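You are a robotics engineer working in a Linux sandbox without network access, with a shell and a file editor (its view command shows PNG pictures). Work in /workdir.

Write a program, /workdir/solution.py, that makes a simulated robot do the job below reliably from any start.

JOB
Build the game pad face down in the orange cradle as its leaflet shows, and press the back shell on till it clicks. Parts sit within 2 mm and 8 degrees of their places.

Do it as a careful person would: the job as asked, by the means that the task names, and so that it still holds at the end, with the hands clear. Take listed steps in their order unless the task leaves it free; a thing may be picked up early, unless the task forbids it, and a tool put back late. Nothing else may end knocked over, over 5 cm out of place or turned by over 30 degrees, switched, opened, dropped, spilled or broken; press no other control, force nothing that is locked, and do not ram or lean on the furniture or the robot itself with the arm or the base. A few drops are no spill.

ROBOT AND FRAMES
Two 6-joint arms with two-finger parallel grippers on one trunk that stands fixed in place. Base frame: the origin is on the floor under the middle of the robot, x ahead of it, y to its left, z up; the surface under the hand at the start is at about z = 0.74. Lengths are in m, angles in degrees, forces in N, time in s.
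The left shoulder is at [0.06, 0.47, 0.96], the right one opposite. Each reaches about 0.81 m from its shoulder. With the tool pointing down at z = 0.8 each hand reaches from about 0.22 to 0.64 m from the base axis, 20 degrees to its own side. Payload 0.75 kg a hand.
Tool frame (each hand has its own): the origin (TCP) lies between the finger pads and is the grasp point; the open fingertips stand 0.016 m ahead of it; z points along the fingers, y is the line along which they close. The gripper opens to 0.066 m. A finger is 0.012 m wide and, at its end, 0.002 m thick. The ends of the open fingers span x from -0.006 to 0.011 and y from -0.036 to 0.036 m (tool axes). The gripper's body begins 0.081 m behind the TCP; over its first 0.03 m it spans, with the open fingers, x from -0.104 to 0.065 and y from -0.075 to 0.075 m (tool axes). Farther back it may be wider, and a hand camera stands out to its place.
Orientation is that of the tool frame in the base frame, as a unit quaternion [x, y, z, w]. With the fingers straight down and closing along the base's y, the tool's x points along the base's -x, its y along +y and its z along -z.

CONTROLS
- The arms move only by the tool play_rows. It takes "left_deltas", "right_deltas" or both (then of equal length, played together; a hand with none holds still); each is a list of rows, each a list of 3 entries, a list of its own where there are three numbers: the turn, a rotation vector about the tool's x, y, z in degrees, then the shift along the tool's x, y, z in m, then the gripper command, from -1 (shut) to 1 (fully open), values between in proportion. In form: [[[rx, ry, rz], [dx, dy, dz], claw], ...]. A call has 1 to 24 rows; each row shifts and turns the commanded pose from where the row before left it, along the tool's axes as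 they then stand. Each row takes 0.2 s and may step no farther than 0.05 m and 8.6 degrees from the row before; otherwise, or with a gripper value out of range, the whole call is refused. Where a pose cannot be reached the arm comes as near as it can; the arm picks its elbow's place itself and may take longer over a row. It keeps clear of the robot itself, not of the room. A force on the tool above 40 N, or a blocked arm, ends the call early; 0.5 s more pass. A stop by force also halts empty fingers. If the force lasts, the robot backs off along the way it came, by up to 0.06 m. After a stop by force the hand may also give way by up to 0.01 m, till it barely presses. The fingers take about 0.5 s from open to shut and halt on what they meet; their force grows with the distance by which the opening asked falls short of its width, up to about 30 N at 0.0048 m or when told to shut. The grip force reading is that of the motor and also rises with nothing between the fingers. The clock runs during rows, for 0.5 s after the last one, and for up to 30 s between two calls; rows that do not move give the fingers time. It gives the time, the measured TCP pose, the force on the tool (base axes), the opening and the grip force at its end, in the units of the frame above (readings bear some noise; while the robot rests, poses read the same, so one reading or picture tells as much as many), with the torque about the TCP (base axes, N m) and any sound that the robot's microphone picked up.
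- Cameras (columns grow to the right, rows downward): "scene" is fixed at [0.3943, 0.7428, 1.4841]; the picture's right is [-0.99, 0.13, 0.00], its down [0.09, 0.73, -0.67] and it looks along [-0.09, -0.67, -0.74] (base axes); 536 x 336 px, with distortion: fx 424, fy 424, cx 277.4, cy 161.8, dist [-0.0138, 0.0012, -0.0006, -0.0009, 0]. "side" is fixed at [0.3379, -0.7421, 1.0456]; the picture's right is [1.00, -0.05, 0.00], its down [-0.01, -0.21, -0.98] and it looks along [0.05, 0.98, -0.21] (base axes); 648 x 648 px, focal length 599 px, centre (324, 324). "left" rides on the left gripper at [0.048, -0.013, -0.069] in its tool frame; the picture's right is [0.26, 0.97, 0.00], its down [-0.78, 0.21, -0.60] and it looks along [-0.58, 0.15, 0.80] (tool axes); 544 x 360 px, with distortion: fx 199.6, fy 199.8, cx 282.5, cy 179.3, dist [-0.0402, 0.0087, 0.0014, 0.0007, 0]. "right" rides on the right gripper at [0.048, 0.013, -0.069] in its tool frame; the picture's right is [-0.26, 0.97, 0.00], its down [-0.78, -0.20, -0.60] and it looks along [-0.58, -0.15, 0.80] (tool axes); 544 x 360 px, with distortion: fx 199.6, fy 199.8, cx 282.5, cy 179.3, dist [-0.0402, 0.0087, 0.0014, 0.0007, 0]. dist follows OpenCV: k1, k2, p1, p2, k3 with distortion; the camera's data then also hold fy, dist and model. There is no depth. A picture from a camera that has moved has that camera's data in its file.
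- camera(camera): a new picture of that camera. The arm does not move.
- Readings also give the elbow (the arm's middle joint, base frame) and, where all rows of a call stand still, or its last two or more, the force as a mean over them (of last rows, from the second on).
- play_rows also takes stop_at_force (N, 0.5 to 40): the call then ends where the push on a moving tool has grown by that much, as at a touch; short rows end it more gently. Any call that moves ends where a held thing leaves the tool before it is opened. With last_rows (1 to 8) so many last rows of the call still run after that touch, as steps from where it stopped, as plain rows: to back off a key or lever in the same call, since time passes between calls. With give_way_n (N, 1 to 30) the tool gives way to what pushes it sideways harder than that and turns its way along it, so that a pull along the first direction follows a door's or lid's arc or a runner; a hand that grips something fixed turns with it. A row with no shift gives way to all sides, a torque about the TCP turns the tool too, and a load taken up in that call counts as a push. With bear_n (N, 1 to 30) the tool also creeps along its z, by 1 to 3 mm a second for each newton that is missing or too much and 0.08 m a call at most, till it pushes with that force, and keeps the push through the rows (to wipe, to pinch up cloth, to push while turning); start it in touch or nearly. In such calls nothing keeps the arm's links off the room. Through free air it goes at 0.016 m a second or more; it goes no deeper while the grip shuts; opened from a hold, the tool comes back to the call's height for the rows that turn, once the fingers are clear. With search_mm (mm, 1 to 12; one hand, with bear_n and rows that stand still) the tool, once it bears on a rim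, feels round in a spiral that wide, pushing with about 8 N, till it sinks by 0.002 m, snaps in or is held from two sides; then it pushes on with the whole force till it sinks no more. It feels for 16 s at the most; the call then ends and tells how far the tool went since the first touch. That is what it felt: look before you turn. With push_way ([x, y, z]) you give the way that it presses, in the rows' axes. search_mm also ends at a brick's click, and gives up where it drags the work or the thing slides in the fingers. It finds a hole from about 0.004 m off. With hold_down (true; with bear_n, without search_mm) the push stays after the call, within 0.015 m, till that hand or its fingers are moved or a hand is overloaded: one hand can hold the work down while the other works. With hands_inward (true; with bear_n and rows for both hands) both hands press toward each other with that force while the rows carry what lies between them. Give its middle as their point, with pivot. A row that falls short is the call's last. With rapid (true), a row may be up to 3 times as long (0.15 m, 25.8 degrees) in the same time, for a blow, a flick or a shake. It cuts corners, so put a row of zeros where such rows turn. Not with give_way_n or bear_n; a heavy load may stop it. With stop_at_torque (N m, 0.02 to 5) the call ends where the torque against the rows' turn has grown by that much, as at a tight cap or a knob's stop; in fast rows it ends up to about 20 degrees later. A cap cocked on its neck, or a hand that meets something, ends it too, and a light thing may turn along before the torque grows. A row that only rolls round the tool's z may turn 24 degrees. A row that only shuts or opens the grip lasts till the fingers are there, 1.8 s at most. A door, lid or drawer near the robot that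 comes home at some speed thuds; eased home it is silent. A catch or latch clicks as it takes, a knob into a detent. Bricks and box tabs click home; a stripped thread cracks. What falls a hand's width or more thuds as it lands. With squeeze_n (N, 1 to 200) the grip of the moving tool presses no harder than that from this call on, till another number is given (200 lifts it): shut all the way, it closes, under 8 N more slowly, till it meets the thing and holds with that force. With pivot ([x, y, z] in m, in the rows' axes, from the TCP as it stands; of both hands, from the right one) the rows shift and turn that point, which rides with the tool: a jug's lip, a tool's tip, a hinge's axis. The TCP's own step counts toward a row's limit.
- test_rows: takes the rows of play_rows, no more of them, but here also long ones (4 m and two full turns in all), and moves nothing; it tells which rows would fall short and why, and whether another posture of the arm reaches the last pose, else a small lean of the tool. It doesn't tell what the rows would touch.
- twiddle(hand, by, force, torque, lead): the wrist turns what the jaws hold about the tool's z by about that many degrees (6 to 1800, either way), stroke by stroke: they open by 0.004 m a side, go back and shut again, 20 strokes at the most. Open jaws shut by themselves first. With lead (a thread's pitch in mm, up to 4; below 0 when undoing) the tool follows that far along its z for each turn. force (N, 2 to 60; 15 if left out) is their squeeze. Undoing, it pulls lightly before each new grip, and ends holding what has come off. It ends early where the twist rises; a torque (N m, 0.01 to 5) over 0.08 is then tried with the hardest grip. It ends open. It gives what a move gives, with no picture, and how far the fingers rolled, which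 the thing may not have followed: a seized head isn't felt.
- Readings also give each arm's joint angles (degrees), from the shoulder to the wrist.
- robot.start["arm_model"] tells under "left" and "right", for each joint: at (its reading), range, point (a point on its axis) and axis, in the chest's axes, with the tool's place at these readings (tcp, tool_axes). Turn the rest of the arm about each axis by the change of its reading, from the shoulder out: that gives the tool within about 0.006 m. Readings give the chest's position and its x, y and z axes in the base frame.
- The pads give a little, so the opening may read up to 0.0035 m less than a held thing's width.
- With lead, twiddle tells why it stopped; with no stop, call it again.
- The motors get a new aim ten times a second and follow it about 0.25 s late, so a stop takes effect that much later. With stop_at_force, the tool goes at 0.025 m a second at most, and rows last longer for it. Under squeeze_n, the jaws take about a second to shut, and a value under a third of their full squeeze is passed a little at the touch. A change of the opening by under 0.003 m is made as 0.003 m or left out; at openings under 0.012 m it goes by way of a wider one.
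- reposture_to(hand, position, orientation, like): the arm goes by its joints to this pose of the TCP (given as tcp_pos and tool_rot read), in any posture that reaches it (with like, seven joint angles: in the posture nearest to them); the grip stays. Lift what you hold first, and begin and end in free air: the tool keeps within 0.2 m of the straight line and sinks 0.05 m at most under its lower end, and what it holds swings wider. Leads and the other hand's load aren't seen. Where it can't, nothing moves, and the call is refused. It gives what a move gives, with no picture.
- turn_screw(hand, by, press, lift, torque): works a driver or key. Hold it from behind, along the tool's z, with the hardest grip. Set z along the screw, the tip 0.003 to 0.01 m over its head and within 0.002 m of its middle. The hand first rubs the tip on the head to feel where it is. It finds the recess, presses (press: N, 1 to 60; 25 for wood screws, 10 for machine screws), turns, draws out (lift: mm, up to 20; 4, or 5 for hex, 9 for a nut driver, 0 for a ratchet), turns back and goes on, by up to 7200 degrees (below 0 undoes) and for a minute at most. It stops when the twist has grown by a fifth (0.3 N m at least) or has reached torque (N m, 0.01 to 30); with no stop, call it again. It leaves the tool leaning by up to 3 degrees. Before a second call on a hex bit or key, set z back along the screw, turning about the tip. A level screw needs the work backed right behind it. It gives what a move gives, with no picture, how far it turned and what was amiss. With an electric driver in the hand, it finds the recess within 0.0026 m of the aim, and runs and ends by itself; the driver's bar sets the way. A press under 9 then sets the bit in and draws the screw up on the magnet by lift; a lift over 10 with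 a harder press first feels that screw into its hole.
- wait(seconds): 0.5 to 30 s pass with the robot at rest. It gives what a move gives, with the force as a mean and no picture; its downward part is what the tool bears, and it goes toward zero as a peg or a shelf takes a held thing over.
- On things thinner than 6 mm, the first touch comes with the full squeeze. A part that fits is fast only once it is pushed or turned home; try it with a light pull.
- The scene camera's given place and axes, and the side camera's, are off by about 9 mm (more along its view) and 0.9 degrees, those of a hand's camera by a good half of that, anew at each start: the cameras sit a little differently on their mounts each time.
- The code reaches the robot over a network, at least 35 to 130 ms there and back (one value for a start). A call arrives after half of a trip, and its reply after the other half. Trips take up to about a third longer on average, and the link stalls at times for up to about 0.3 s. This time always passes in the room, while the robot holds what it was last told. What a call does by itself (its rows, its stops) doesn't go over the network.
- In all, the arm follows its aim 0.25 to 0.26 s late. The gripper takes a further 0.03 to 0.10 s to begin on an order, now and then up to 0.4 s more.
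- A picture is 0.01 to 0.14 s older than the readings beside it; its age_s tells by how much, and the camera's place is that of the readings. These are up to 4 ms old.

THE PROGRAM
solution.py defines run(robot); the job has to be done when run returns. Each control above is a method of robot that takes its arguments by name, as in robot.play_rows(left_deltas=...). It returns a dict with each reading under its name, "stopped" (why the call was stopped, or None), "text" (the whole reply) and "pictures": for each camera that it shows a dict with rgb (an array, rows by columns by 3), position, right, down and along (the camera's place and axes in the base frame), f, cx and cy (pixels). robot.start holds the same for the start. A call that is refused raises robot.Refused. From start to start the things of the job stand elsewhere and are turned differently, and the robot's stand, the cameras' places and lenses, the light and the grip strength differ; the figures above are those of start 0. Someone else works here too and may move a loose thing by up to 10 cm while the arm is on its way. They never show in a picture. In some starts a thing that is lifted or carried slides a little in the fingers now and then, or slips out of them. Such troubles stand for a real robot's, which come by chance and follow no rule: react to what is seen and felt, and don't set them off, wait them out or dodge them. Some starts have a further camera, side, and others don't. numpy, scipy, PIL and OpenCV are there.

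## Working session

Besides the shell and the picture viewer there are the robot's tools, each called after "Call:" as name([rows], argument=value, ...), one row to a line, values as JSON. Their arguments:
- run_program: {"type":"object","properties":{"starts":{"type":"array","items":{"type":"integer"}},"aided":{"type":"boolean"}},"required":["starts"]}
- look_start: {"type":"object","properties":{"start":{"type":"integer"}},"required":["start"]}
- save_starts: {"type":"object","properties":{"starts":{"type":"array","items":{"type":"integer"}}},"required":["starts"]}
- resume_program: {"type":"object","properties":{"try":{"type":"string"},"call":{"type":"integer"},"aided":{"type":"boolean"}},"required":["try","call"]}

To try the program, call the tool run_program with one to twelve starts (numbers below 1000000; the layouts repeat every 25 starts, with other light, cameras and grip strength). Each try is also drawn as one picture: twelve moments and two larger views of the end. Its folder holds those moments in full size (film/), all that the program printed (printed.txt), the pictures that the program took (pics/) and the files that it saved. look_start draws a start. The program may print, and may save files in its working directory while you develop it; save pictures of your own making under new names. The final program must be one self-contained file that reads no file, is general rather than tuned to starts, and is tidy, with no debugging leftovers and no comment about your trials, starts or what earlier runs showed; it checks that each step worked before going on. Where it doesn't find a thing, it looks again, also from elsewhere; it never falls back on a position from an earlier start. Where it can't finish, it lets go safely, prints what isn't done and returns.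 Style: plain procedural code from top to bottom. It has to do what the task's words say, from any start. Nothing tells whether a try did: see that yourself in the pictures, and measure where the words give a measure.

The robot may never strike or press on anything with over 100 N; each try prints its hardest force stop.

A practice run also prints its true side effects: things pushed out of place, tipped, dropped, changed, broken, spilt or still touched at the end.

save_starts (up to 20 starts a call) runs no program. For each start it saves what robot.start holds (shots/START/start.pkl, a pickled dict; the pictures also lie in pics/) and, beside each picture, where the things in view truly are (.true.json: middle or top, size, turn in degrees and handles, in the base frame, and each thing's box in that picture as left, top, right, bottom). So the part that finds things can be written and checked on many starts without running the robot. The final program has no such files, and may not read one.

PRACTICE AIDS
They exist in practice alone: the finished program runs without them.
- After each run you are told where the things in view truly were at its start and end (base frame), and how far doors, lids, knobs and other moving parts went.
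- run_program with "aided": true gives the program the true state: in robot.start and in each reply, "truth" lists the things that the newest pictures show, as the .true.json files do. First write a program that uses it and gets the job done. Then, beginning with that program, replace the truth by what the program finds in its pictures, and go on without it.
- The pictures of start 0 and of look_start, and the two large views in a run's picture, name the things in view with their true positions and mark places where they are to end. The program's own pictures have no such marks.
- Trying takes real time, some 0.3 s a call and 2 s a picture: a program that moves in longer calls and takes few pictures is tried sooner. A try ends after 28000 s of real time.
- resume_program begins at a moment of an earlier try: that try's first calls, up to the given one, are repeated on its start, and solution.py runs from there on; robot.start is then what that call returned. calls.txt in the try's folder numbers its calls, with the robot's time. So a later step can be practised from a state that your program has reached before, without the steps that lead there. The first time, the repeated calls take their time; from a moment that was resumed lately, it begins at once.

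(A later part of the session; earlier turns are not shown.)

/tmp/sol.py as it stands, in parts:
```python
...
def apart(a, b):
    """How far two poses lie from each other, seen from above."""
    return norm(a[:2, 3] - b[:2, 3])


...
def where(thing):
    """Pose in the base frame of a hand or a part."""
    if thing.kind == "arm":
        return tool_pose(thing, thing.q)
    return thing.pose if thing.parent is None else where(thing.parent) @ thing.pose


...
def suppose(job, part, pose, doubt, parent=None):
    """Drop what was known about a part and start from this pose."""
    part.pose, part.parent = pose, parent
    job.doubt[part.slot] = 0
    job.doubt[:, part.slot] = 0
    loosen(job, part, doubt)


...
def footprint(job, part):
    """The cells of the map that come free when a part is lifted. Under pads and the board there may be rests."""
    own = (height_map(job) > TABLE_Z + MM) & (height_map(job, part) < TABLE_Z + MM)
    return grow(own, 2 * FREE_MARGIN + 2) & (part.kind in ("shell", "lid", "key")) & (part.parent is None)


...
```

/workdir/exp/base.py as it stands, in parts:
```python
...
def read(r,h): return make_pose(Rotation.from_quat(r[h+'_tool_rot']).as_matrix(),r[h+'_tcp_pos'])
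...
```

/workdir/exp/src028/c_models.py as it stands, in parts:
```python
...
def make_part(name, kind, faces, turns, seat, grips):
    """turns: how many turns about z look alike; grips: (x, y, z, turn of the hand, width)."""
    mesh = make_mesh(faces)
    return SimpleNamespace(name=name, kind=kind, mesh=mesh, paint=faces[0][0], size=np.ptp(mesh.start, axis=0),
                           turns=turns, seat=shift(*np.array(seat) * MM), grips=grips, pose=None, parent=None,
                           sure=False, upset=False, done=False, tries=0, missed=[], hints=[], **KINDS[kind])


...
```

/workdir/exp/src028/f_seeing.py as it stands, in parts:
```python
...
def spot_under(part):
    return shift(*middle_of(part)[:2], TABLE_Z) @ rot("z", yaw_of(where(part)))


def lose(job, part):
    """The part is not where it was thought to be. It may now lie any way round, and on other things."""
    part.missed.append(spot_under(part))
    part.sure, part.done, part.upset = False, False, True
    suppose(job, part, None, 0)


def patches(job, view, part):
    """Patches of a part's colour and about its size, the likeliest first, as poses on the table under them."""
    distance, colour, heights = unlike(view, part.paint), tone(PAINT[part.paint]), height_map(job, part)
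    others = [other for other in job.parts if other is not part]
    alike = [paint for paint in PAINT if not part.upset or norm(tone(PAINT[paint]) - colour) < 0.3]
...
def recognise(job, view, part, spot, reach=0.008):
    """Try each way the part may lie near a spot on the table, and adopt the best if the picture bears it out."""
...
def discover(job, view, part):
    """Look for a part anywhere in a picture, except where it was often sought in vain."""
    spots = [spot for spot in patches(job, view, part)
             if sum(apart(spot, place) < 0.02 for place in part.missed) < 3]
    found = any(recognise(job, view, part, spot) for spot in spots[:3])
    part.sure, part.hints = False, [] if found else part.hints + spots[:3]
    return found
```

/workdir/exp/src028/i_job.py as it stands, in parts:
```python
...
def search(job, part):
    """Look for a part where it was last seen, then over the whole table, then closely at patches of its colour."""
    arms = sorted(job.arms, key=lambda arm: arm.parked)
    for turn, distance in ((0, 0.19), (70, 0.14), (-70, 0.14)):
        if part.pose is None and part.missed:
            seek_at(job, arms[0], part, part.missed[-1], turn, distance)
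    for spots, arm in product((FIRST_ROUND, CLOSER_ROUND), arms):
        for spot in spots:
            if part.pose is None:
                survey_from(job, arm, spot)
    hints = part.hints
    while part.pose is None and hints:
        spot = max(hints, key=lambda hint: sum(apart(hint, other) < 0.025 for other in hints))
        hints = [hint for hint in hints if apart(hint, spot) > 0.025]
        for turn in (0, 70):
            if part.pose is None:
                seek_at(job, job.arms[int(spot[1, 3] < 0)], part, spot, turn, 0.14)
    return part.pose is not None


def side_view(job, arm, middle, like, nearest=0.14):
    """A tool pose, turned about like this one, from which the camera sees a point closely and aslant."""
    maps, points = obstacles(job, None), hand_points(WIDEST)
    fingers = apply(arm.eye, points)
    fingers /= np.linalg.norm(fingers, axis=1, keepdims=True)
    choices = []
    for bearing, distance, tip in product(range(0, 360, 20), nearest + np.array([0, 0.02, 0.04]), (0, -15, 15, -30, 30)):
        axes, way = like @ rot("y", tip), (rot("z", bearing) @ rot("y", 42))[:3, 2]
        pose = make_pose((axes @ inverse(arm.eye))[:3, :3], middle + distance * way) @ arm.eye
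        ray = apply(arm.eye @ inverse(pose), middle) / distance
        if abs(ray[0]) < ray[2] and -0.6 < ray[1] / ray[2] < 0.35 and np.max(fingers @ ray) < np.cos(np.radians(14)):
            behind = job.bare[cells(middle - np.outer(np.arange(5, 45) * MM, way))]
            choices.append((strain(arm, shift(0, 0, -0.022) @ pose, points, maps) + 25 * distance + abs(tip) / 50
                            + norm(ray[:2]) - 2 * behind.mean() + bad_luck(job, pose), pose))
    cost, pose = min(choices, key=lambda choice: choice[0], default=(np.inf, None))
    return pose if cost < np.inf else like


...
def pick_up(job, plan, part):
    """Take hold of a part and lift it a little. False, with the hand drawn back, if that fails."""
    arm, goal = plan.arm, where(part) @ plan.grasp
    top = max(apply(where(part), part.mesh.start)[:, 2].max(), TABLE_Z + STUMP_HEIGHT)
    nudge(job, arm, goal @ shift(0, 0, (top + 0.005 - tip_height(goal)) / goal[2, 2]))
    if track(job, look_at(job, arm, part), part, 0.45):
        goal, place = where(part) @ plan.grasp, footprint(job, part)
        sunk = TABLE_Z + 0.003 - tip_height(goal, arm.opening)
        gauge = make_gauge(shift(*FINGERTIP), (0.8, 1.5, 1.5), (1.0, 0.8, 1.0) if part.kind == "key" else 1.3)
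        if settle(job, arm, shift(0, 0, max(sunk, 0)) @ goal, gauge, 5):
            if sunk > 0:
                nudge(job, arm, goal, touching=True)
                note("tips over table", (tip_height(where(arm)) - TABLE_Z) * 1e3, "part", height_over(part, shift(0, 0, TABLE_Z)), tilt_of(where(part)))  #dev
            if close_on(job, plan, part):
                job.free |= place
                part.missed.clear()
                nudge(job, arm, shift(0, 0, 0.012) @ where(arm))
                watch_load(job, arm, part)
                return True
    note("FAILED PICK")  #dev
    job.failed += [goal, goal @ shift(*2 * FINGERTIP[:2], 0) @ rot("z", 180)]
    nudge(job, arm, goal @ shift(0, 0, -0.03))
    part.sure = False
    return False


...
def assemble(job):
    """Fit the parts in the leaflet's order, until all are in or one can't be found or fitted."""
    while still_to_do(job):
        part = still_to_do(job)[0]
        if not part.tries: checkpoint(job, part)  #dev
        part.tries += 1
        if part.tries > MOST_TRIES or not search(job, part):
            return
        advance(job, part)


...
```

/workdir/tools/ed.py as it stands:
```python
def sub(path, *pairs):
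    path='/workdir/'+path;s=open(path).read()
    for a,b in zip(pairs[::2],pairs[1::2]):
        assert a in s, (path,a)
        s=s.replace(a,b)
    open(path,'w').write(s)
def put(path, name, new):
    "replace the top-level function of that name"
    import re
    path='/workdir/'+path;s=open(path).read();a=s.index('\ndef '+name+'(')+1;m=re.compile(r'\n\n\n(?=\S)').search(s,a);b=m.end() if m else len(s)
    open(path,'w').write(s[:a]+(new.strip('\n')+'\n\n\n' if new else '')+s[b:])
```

View /tmp/a.png

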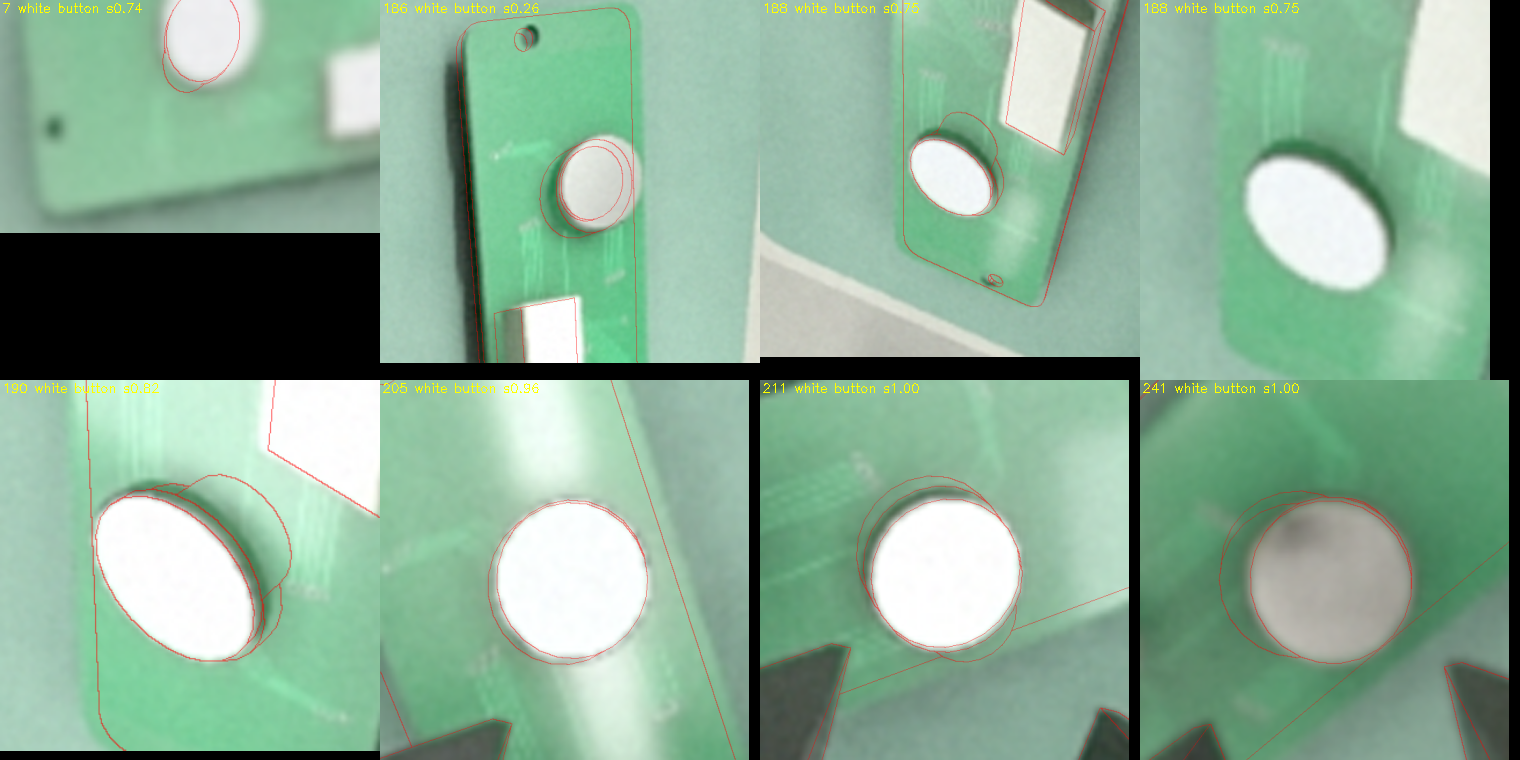

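```bash
cd /workdir && export OMP_NUM_THREADS=1 OPENBLAS_NUM_THREADS=1; cat > /tmp/e.py <<'EOF'
exec(open('/workdir/tools/ed.py').read())
sub('src/c_models.py','sure=False, upset=False, ','sure=False, touched=False, upset=False, ')
put('src/f_seeing.py','lose','''
def lose(job, part):
    """The part is not where it was thought to be. Once touched, it may lie any way round, and on other things."""
    part.missed.append(spot_under(part))
    part.sure, part.done, part.upset = False, False, part.touched
    suppose(job, part, None, 0)


def often_missed(part, spot):
    return sum(apart(spot, place) < 0.02 for place in part.missed) >= 3
''')
sub('src/f_seeing.py','''    spots = [spot for spot in patches(job, view, part)
             if sum(apart(spot, place) < 0.02 for place in part.missed) < 3]
    found = any(recognise(job, view, part, spot) for spot in spots[:3])
    part.sure, part.hints = False, [] if found else part.hints + spots[:3]
''','''    spots = [spot for spot in patches(job, view, part) if not often_missed(part, spot)][:3]
    found = any(recognise(job, view, part, spot) for spot in spots)
    part.sure, part.hints = False, [] if found else part.hints + spots
''')
sub('src/i_job.py','''        if part.pose is None and part.missed:
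''','''        if part.pose is None and part.missed and not often_missed(part, part.missed[-1]):
''',
'''def side_view(''','''def find(job, part):
    """Search for a part. If that is in vain, start afresh and allow that it was knocked over."""
    if search(job, part):
        return True
    part.touched, part.upset, part.missed, part.hints = True, True, part.missed[-1:], []
    return search(job, part)


def side_view(''',
'''        goal, place = where(part) @ plan.grasp, footprint(job, part)
''','''        goal, place, part.touched = where(part) @ plan.grasp, footprint(job, part), True
''',
'MOST_TRIES or not search(job, part)','MOST_TRIES or not find(job, part)')
EOF
python /tmp/e.py; python tools/gate.py "contact|board" 028; python tools/best.py 028_start312 357 418 | grep -v "track [^fc]" | head -70
```

```text
('button contact pad', '38') 11
   -27 [-1.44  0.9   0.32 35.5   3.    5.42] 028_start309 375
   0 [-0.16  0.94  0.53 36.3   3.    4.91] 028_start307 316
   27 [-0.22  0.21  0.7  36.    3.    3.12] 028_start314 371
   lean<-15 3 along -1.13 0.25 perp 0.67 q 0.31 rubs 1.0
   mid 4 along 0.15 0.42 perp 0.58 q 0.5 rubs 1.25
   lean>15 4 along -0.16 0.3 perp 0.55 q 0.44 rubs 1.0
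('circuit board', '13.8') 6
   -19 [ 1.26  2.11  0.24 13.    4.    5.02] 028_start312 405
   -19 [ 6.59  8.58  0.22 13.    5.    6.48] 028_start312 373
   lean<-15 3 along 2.66 2.82 perp 3.77 q 0.27 rubs 3.33
   mid 2 along 0.39 0.23 perp 0.15 q 0.49 rubs 0.0
   lean>15 1 along -0.83 0.0 perp 1.66 q 0.49 rubs 0.0
('circuit board', '27.8') 6
   -10 [-0.02  0.16  0.35 27.1   4.    6.99] 028_start309 419
   lean<-15 1 along 0.08 0.0 perp 0.38 q 0.44 rubs 0.0
   mid 5 along 0.11 0.32 perp 0.58 q 0.44 rubs 0.8
('direction contact pad', '38') 11
   lean<-15 1 along -1.48 0.0 perp 0.41 q 0.33 rubs 1.0
   mid 7 along -0.35 0.37 perp 0.62 q 0.49 rubs 0.0
   lean>15 3 along -0.21 0.39 perp 0.62 q 0.55 rubs 0.33
('menu contact pad', '26') 1
   mid 1 along -0.79 0.0 perp 1.03 q 0.71 rubs 0.0
('menu contact pad', '36') 10
   -10 [-0.53  0.32  0.44 33.    3.    4.62] 028_start310 280
   -10 [-0.1   1.35  0.45 33.4   2.    4.56] 028_start312 286
   lean<-15 3 along -0.12 0.23 perp 0.47 q 0.43 rubs 0.33
   mid 7 along -0.45 0.38 perp 0.63 q 0.48 rubs 0.71
[357] track front shell s0.97 q0.70 n893 t0.01 d0.17 [-0.51 -0.04 -0.13 -0.69 -0.56 0.22] 
[357] track first menu key none 
[357] REVIEW True [] 
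[357] ===== circuit board t 507.00 
[357] plan circuit board left (0, 11, 7, 0, 13.8) lean -19 tilt 14 cost 1.01 spot None q [-57. 56. 61. -26. 57. 45.] 
[360] recognise circuit board s0.77 q0.30 n391 t0.00 d0.12 x5
[360] plan circuit board left (0, 11, 7, 0, 13.8) lean -19 tilt 14 cost 0.70 spot None q [-57. 55. 61. -27. 57. 46.] 
[362] track circuit board s0.67 q0.27 n409 t0.00 d0.10 [ 0.51 0.27 -0.07 -0.31 0.03 -0.02] 
[364] closed 13.00 of 13.80 force 19.30 [-4.0, 5.9, 2.0] 
[366] track circuit board s0.65 q0.16 n319 t0.00 d0.09 [-1.03 0.2 -0.11 -0.04 -0.12 0.5 ] 
[368] track front shell s0.86 q0.75 n396 t0.02 d0.13 [ 0.01 0.43 0.25 -13.83 0.82 -1.34] 
[368] track front shell s0.88 q0.76 n402 t0.02 d0.13 [ 0.15 -1.01 -0.75 -14.69 0.52 -0.91] 
[368] track circuit board s0.66 q0.32 n331 t0.00 d0.09 [-0.88 -0.16 0.04 -0.05 0.07 -0.25] 
[371] track front shell s0.94 q0.28 n161 t0.01 d0.11 [-0.06 -0.08 0.18 -0.15 -0.48 0.9 ] 
[371] track circuit board s0.64 q0.22 n292 t0.00 d0.08 [-0.68 0.28 -0.02 -0.44 0.04 0.56] 
[373] at gate [-0.04 -0.09 -0.1 -0.19 -0.86 9.89] TRUE [462, 46, 782] y-90 t1 
[374] lower [-0.05 0.08 -0.02 -0.67 -0.27 6.48] [-5.8, 3.6, 3.1] 
[375] rub [-0.35 0.39 -0.24 -3.19 -2.6 4.65] [1.8, -2.3, -1.5] 
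[376] lower [-0.03 -0.04 0.38 -0.41 0.35 4.29] [-4.8, 4.7, 3.3] 
[377] rub [ 0.14 -0.22 0.21 -1.85 -1.56 4.69] [4.0, -4.3, -0.8] 
[378] rub [-0.11 0.03 0.36 -2.24 -0.91 4.03] [-4.9, 4.1, 2.7] 
[379] rub [ 0.22 -0.03 -0.16 -0.98 1.03 3.96] [-3.9, 3.8, 3.1] 
[380] rub [-0.18 -0.04 0.36 0.03 1.44 3.04] [-4.2, 3.8, 2.9] 
[381] lower [-0.1 -0.13 0.37 0.37 1.85 2.82] [2.8, -1.9, 4.6] 
[386] track front shell s0.78 q0.48 n640 t0.04 d0.17 [-0.17 0.48 0.01 5.88 0.03 -1.73] 
[386] track circuit board s0.85 q0.58 n580 t0.00 d0.15 [ 0.04 3.49 0.81 -3.1 0.73 1.7 ] 
[386] RESULT circuit board False [ 0.02 3.27 0.72 -0.65 0.2 1.17] TRUE [463, 44, 776] y-89 t3 
[388] track front shell s0.72 q0.37 n624 t0.05 d0.17 [-0. 0.88 0.26 3.75 2.28 -0.24] 
[388] track circuit board s0.77 q0.41 n526 t0.00 d0.15 [ 0.59 2.88 0.69 -5.5 3.35 2.57] 
[388] RESULT circuit board False [ 0.22 2.56 0.4 -1.3 0.88 1.81] TRUE [463, 44, 776] y-89 t3 
[390] track front shell s0.92 q0.60 n665 t0.00 d0.17 [-0.56 -0.22 -0.05 4.46 -0.42 -1.08] 
[390] track first menu key none 
[390] REVIEW True [] 
[390] plan circuit board left (0, 11, 7, 0, 13.8) lean -19 tilt 2 cost 0.86 spot None q [-42. 54. 57. -14. 58. 53.] 
[393] track circuit board s0.88 q0.57 n442 t0.00 d0.12 [-0.52 1.11 0.11 -4.39 -1.32 1.83] 
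[393] plan circuit board left (0, 11, 7, 0, 13.8) lean -19 tilt 3 cost 0.58 spot None q [-42. 54. 57. -14. 59. 53.] 
[395] track circuit board s0.81 q0.51 n474 t0.00 d0.10 [ 0.2 -0.09 0.16 -0.85 -0.21 -0.31] 
[397] closed 13.00 of 13.80 force 20.10 [-2.1, 1.6, 0.4] 
[399] track front shell s0.98 q0.56 n175 t0.01 d0.11 [ 1.76 -0.21 0.18 0.73 0.08 -1.81] 
[399] track circuit board s0.70 q0.36 n327 t0.00 d0.09 [-1.68 -0.06 -0.22 0.48 -0.07 0.58] 
[401] track front shell s0.89 q0.76 n408 t0.04 d0.14 [-0.1 -0.79 -0.46 4.5 -0.01 -0.28] 
[401] track circuit board s0.68 q0.37 n321 t0.00 d0.09 [ 0.4 0. 0.01 0.09 0.07 -0.1 ] 
[404] track front shell s0.99 q0.52 n217 t0.01 d0.11 [ 0.03 0.25 0.26 -0.21 -0.18 0.16] 
[404] track circuit board s0.69 q0.24 n327 t0.00 d0.09 [ 0.42 0.07 0.05 0.06 0.01 -0.12] 
[405] at gate [ 0.27 0.23 -0.22 0.37 -0.44 10.86] TRUE [462, 37, 783] y-90 t1 
[406] lower [-0.02 -0.03 -0.14 0.47 -0.1 5.59] [-0.1, -1.2, 1.7] 
[407] lower [ 0.2 -0.31 -0.04 0.98 0.42 5.02] [0.5, -1.9, 2.0] 
[408] rub [-0.02 -0.21 -0.16 0.37 -1.46 6.28] [5.7, -8.2, -1.9] 
[409] rub [ 0.31 -0.23 -0.2 0.32 -1.74 6.41] [2.2, -5.1, -1.2] 
[410] rub [-0.02 0.12 0.02 0.74 -1.24 5.41] [-4.7, 2.3, 1.0] 
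[411] rub [-0.12 -0.04 -0.51 1.03 -1.06 4.12] [-5.1, 3.5, 1.3] 
[412] lower [ 0.15 -0.22 -0.15 1.36 0.7 2.85] [-0.4, -1.5, 2.3] 
[413] lower [ 0.12 -0.23 -0.01 1.22 0.05 0.55] [1.8, -2.2, 3.4] 
[418] track front shell s0.98 q0.70 n815 t0.02 d0.16 [-0.17 -0.31 -0.23 1.86 0.31 0.04] 
[418] track circuit board s0.90 q0.62 n595 t0.00 d0.15 [ 0.02 0.39 -0.03 -0.25 -0.36 -0.01] 
[418] RESULT circuit board True [ 0.02 0.38 -0.03 -0.12 -0.31 -0.15] TRUE [463, 36, 772] y-90 t0 
[418] ===== back shell t 596.00 
[418] plan back shell left (0, 0, 9, 0, 58) lean -19 tilt 0 cost 0.89 spot None q [-57. 59. 53. -12. 52. 37.] 
```

```bash
cd /workdir && wc -l src/*.py && cat src/f_seeing.py
```

```text
  139 src/a_kin.py
   60 src/b_mesh.py
  146 src/c_models.py
  268 src/d_vision.py
   93 src/e_belief.py
  327 src/f_seeing.py
  243 src/g_moving.py
  152 src/h_plan.py
  536 src/i_job.py
 1964 total

# ---------------------------------------------------------------- finding and following the parts in the pictures

MAP_CORNER, MAP_SIZE = np.array([0.04, -0.6]), np.array([800, 1200])
STUMP_HEIGHT = 0.008
FREE_MARGIN = 7
TARGET = 0


def camera_pose(picture):
    left, _, right = np.linalg.svd(np.c_[picture["right"], picture["down"], picture["along"]])
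    return make_pose(left @ right, picture["position"])


def calibrate_camera(arm, picture):
    """Learn from the open fingers how the camera sits on the hand, and from the mat how it sees colours."""
    view, mount = make_view(picture), inverse(forward(arm.hand, arm.q)) @ camera_pose(picture)
    mesh, doubt, fits = finger_mesh(arm.opening), adjoint(mount) @ variance(0.4, (4, 4, 8)) @ adjoint(mount).T, []
    for depth in np.arange(-15, 22, 3) * MM:
        pose = shift(0, 0, depth) @ inverse(mount)
        for reach in (60, 16):
            pose = best_shift(view, [(FINGERS, mesh, pose)], FINGERS, -UP, reach)[1]
        fits.append(fit_pose(view, [(FINGERS, mesh, pose)], FINGERS, -mount[2, :3], pose, inverse(mount), doubt,
                             WIDE_SEARCH))
    fit = max(filter(None, fits), key=lambda fit: fit.quality)
    red, green, blue = view.image.transpose(2, 0, 1)
    mat = view.image[(green > 1.15 * red) & (green > 1.02 * blue) & (green > 60)]
    if fit.quality > arm.eye_quality and len(mat) > 10000:
        arm.eye, arm.eye_quality = fit.pose, fit.quality
        arm.gains = np.float32(PAINT["mat"] / np.median(mat, axis=0))
    note("eye", arm.hand, fit.share, fit.quality, arm.gains)  #dev


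def tone(colours):
    """Colours on a scale on which light and shade count for little."""
    logs = np.log(np.maximum(np.float32(colours), 0) + 12)
    return logs - 0.75 * logs.mean(axis=-1, keepdims=True)


def unlike(view, paint):
    return np.linalg.norm(view.tones - tone(PAINT[paint]), axis=2)


def look(job, arm):
    """A new picture from a hand's camera."""
    picture = job.robot.camera(camera=arm.hand)["pictures"][arm.hand]
    if arm.eye_quality < 0.5 and arm.opening > 0.06 and not load_of(job, arm):
        calibrate_camera(arm, picture)
    view = make_view(picture)
    view.image *= arm.gains
    view.arm, view.fingers = arm, (FINGERS, finger_mesh(arm.opening), arm.eye)
    view.tones = tone(cv2.GaussianBlur(view.image, (0, 0), 1.2)[::FINE, ::FINE])
    view.hidden = grow(render(view, [view.fingers], np.zeros(2), view.size, 1 / FINE).face > 0, 3)
    view.mat = (unlike(view, "mat") < 0.14) & ~view.hidden
    return view


def load_of(job, arm):
    return next((part for part in job.parts if part.parent is arm), None)


def world_in(view):
    """Pose of the base frame in the camera."""
    return view.arm.eye @ inverse(where(view.arm))


def on_map(view, mask, height):
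    """Which cells of the map, taken at this height over the table, lie in a mask of the picture."""
    pose = world_in(view) @ shift(*MAP_CORNER, TABLE_Z + height)
    lens = np.array([[view.focal, 0, view.centre[0]], [0, view.focal, view.centre[1]], [0, 0, FINE]])
    to_picture = lens @ np.c_[pose[:3, 1] * MM, pose[:3, 0] * MM, pose[:3, 3]]
    steep = rays(view, FINE * np.indices(mask.shape)[::-1].transpose(1, 2, 0)) @ pose[:3, 2] < -0.45
    return cv2.warpPerspective(np.uint8(mask & steep), to_picture, tuple(MAP_SIZE[::-1]),
                               flags=cv2.WARP_INVERSE_MAP | cv2.INTER_NEAREST) > 0


def covered_by(view, parts, paints=PAINT):
    """The pixels that show these paints on these parts, as far as their places are known."""
    bodies = [(TARGET, part.mesh, world_in(view) @ where(part)) for part in parts if part.pose is not None]
    drawing = render(view, bodies, np.zeros(2), view.size, 1 / FINE)
    wanted = np.array([paint in paints for paint in PAINT])[drawing.paint] & (drawing.owner == TARGET)
    return grow(wanted[drawing.face], 1)


def colour_at(view, part, outline, height):
    """The colour that a picture shows along an outline on a part, at this height (mm) in the part's frame."""
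    pixels = project(view, apply(world_in(view) @ where(part), at_height(outline, height) * MM))
    return np.median(cv2.remap(view.image, np.float32([pixels]), None, cv2.INTER_LINEAR)[0], axis=0)


def note_mat(job, view):
    """Mark on the map where a picture shows bare mat, and where it does so with a safe margin."""
    bare = on_map(view, view.mat, 0)
    job.bare |= bare
    job.free |= ~grow(cv2.medianBlur(np.uint8(~bare), 3), FREE_MARGIN)


def note_stumps(job, view):
    """Mark on the map the rests and holders that a close picture shows."""
    strange = (view.tones[..., 1] - view.tones[..., 0] < 0.09) & ~view.hidden & ~grow(covered_by(view, job.parts), 1)
    job.stumps |= on_map(view, strange, STUMP_HEIGHT - MM)
    job.stumps &= ~on_map(view, view.mat, MM)
    note_mat(job, view)


def shape_of(part):
    """A part's mesh as it is now: between the fingers a key is in the shade, and a rubber pad is squashed."""
    mesh, held = SimpleNamespace(**vars(part.mesh)), part.parent is not None and part.parent.kind == "arm"
    if held and part.kind == "key":
        mesh.light = 0.0
    if held and part.kind == "pad":
        across = np.abs(part.pose[1, :3]).argmax()
        squash = max(0, 1 - (part.parent.opening + 0.8 * MM) / part.size[across])
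        scale = 1 + squash * np.where(np.arange(3) == across, -1, 0.4)
        mesh.start, mesh.end, mesh.middle = mesh.start * scale, mesh.end * scale, mesh.middle * scale
    return mesh


def scenery(job, view, part, pose):
    """The bodies to draw for a part at this pose in the camera: itself, the fingers and its neighbours."""
    def cone(thing, at):
        distance = norm(at[:3, 3])
        return at[:3, 3] / distance, np.arcsin(min(1, (norm(thing.size) / 2 + 0.012) / distance))

    bodies, camera = [(TARGET, shape_of(part), pose), view.fingers], world_in(view)
    axis, width = cone(part, pose)
    for other in job.parts:
        if other is not part and other.pose is not None:
            at = camera @ where(other)
            other_axis, other_width = cone(other, at)
            if axis @ other_axis > np.cos(width + other_width):
                bodies.append((TARGET + 1, other.mesh, at))
    return bodies


def believable(fit, share):
    """Whether about this share of a fit's edges is in the picture, in the right colours. Of many, fewer will do."""
    return (fit is not None and fit.share > share - min(fit.count / 4000, 0.15) and fit.count >= 10
            and fit.support.min() > share - 0.4 and fit.tint < 0.06)


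def refit(view, bodies, fit, prior, doubt):
    """Where the picture doesn't bear out a fit's turn or place, try again from either side of it."""
    start, length = fit.pose, np.ptp(bodies[0][1].start[:, 0])
    strides = np.diag([0, 0, 0.01 / length, 0.003 + 0.06 * length, 0.004, 0])[2:5]
    for axis, step in product(np.argsort(fit.support), (1, -1, 2, -2)):
        if fit.share > 0.25 and fit.count > 40 and fit.support[axis] < 0.5:
            guess = start @ from_twist(step * strides[axis])
            other = fit_pose(view, bodies, TARGET, world_in(view)[:3, 2], guess, prior, doubt, WIDE_SEARCH)
            fit = other if other and other.quality > fit.quality else fit
    return fit


def take_in(job, view, part, fit):
    """Correct the filter by a fit. Blur distorts a small thing, so its distance and its turn count for less."""
    pose, matrix = relative(job, view.arm, part)
    surprise, middle = to_twist(inverse(view.arm.eye @ pose) @ fit.pose), shift(0, 0, part.size[2] / 2)
    sight = inverse(fit.pose @ middle)[:3, 3]
    pixels = part.size.max() * view.focal / norm(sight)
    blur = 1.2 / pixels + (13 / pixels) ** 2
    noise = variance(0.05 + 35 * blur, 0.7 * norm(sight))
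    noise[3:, 3:] += np.outer(sight, sight) * blur ** 2
    correct(job, matrix, fit.information, fit.information @ surprise + fit.pull,
            adjoint(middle) @ noise @ adjoint(middle).T)


def track(job, view, part, share=0.62, quality=0.0):
    """Fit a part near where it is expected, and correct the filter by it. False if it isn't seen there."""
    pose, matrix = relative(job, view.arm, part)
    pose, up = view.arm.eye @ pose, world_in(view)[:3, 2]
    if pose[2, 3] < 0.02:
        return False
    doubt = 4 * matrix @ job.doubt @ matrix.T + variance(0.5, 0.5)
    bodies = scenery(job, view, part, pose)
    reach = np.clip(np.sqrt(np.trace(doubt[3:, 3:])) * view.focal / pose[2, 3], 8, 80)
    fit = fit_pose(view, bodies, TARGET, up, pose, pose, doubt, CLOSE_SEARCH) if reach < 14 else None
    if not believable(fit, 0.85):
        guess = best_shift(view, bodies, TARGET, up, reach)[1]
        wide = fit_pose(view, bodies, TARGET, up, guess, pose, doubt, WIDE_SEARCH)
        fit = max(filter(None, (fit, wide)), key=lambda fit: fit.quality, default=None)
        fit = fit and refit(view, bodies, fit, pose, doubt)
    note_fit("track", job, view, part, fit, pose)  #dev
    if not believable(fit, share) or fit.quality < quality:
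        return False
    surprise = to_twist(inverse(pose) @ fit.pose)
    if surprise @ np.linalg.solve(doubt, surprise) > 12:
        return False
    take_in(job, view, part, fit)
    return True


def track_loosely(job, view, part, slot, doubt):
    """Track a part. If that fails, try again with so much more doubt about these states of the filter."""
    if track(job, view, part):
        return True
    if part.parent is view.arm: note("SLIPPED?", truth_of(part))  #dev
    job.doubt[np.ix_(slot, slot)] += doubt
    found = track(job, view, part, 0.75, 0.42)
    job.doubt[np.ix_(slot, slot)] -= doubt * (not found)
    return found


def middle_of(part):
    return apply(where(part), part.size * UP / 2)


def spot_under(part):
    return shift(*middle_of(part)[:2], TABLE_Z) @ rot("z", yaw_of(where(part)))


def lose(job, part):
    """The part is not where it was thought to be. Once touched, it may lie any way round, and on other things."""
    part.missed.append(spot_under(part))
    part.sure, part.done, part.upset = False, False, part.touched
    suppose(job, part, None, 0)


def often_missed(part, spot):
    return sum(apart(spot, place) < 0.02 for place in part.missed) >= 3


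def patches(job, view, part):
    """Patches of a part's colour and about its size, the likeliest first, as poses on the table under them."""
    distance, colour, heights = unlike(view, part.paint), tone(PAINT[part.paint]), height_map(job, part)
    others = [other for other in job.parts if other is not part]
    alike = [paint for paint in PAINT if not part.upset or norm(tone(PAINT[paint]) - colour) < 0.3]
    mask = (distance < unlike(view, "mat")) & (distance < 0.2 + 0.4 * norm(colour - colour.mean())) & ~view.hidden
    camera, familiar, found = inverse(world_in(view)), view.mat | covered_by(view, others), []
    span = int((part.size[1] + 0.02) * view.focal / FINE / (camera[2, 3] - TABLE_Z))
    mask &= ~grow(~grow(familiar | view.hidden, span), span + 1) & ~covered_by(view, others, alike)
    _, labels, stats, _ = cv2.connectedComponentsWithStats(np.uint8(mask))
    for label in 1 + np.flatnonzero(stats[1:, cv2.CC_STAT_AREA] >= 10):
        blob = labels == label
        ways = rays(view, FINE * np.argwhere(blob)[:, ::-1]) @ camera[:3, :3].T
        if ways[:, 2].max() > -0.15:
            continue
        for level in TABLE_Z + np.array([0.026, 0.018, 0.01]):
            points = camera[:2, 3] + ways[:, :2] * (level - camera[2, 3]) / ways[:, 2:]
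            if part.upset and np.median(heights[cells(points)]) > level - 0.01:
                break
        (x, y), sides, angle = cv2.minAreaRect(np.float32(points))
        misfit = norm(np.log((np.sort(sides) + 0.004) / (np.sort(part.size[:2]) + 0.004)))
        if misfit < 0.7 and 0.17 < x < 0.76 and abs(y) < 0.52:
            rim = grow(blob, 5) & ~grow(blob, 2) & ~view.hidden
            surround = familiar[rim].sum() / (rim.sum() + 1)
            if surround > 0.3:
                pose = shift(x, y, TABLE_Z) @ rot("z", angle + 90 * (sides[1] > sides[0]))
                found.append((misfit + 3 * np.median(distance[blob]) - surround, pose))
    return [pose for _, pose in sorted(found, key=lambda entry: entry[0])]


def laid_down(part, turn):
    """The pose, over a spot, of a part that lies there turned like this."""
    return shift(*-apply(turn, part.size * UP / 2)[:2], -apply(turn, part.mesh.start)[:, 2].min()) @ turn


def resting_poses(part, rise):
    """The ways a part may lie on something this high at a spot, and the doubt about them in the spot's axes."""
    period = 360 // part.turns
    uneven = rise > MM or part.kind in ("pad", "board") or part.upset and part.kind != "key"
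    doubt = variance((8, 8, 15), (15, 15, 4)) if uneven else variance((0.05, 0.05, 15), (15, 15, 0.05))
    if part.kind == "key":
        turns = [rot("z", turn) for turn in range(0, period, 15)]
        if part.upset:
            turns += [turn @ rot("x", 180) for turn in turns]
            turns += [rot("z", turn) @ rot(axis, tilt) for turn, axis, tilt
                      in product(range(0, 360, 20), "xy"[:1 + period // 180], (30, 55, 80, 105, 135) if uneven else (80,))]
        return [shift(0, 0, rise) @ laid_down(part, turn) for turn in turns], doubt
    turns = [base + extra for base in range(0, period, 90 if part.kind == "pad" else 180) for extra in (-7, 0, 7)]
    leans = [("x", 0)] + [("x", 16), ("x", -16)] * int(uneven) + [("y", 16), ("y", -16)] * (part.kind == "pad")
    return [shift(0, 0, max(rise, 0.006 * uneven)) @ rot("z", turn) @ rot(*lean) for turn in turns for lean in leans], doubt


def share_for(part):
    """The share of its edges by which a part is recognised: less, the more often it was missed."""
    return max(0.56, 0.7 - 0.08 * (part.kind == "board") - 0.04 * len(part.missed))


def recognise(job, view, part, spot, reach=0.008):
    """Try each way the part may lie near a spot on the table, and adopt the best if the picture bears it out."""
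    camera, hand = world_in(view), sensitivity(job, view.arm)
    up, depth, others = camera[:3, 2], (camera @ spot)[2, 3], scenery(job, view, part, camera @ spot)[1:]
    if depth < 0.03:
        return False
    rise = np.percentile(height_map(job, part)[cells(apply(spot, part.mesh.start))], 70) - TABLE_Z if part.upset else 0
    (restings, spot_doubt), guesses, fits = resting_poses(part, rise), [], []

    def attempt(pose, doubt, fit=None):
        bodies, sway = [(TARGET, part.mesh, pose)] + others, adjoint(inverse(pose) @ view.arm.eye) @ hand
        seen_doubt = doubt + sway @ job.doubt @ sway.T
        fit = (refit(view, bodies, fit, pose, seen_doubt) if fit
               else fit_pose(view, bodies, TARGET, up, pose, pose, seen_doubt, WIDE_SEARCH))
        note_fit("recognise", job, view, part, fit, pose)  #dev
        if fit and fit.tint < 0.06 and fit.count > part.upset * min(part.size[0] * view.focal / depth, 60):
            fits.append((pose, doubt, fit, seen_doubt))
            fits.sort(key=lambda entry: -entry[2].quality)

    for resting in restings:
        bodies, turn = [(TARGET, part.mesh, camera @ spot @ resting)] + others, adjoint(inverse(resting))
        guesses.append((*best_shift(view, bodies, TARGET, up, (reach + 0.15 * part.size[0]) * view.focal / depth),
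                        turn @ spot_doubt @ turn.T))
    for _, pose, doubt in sorted(guesses, key=lambda guess: -guess[0])[:8 if part.upset else 3]:
        attempt(pose, doubt)
    if fits and part.turns == 1:
        attempt(fits[0][2].pose @ rot("z", 180), fits[0][1])
    if not fits or fits[0][2].share < 0.4:
        return False
    attempt(*fits[0][:3])
    pose, doubt, fit, seen_doubt = fits[0]
    if not believable(fit, share_for(part)):
        return False
    surprise = to_twist(inverse(pose) @ fit.pose)
    expected = surprise @ np.linalg.solve(seen_doubt, surprise) < 20
    suppose(job, part, inverse(camera) @ pose, doubt if expected else variance(10, 10))
    take_in(job, view, part, fit)
    part.sure = norm(fit.pose[:3, 3]) < 0.19
    return True


def discover(job, view, part):
    """Look for a part anywhere in a picture, except where it was often sought in vain."""
    spots = [spot for spot in patches(job, view, part) if not often_missed(part, spot)][:3]
    found = any(recognise(job, view, part, spot) for spot in spots)
    part.sure, part.hints = False, [] if found else part.hints + spots
    return found
```

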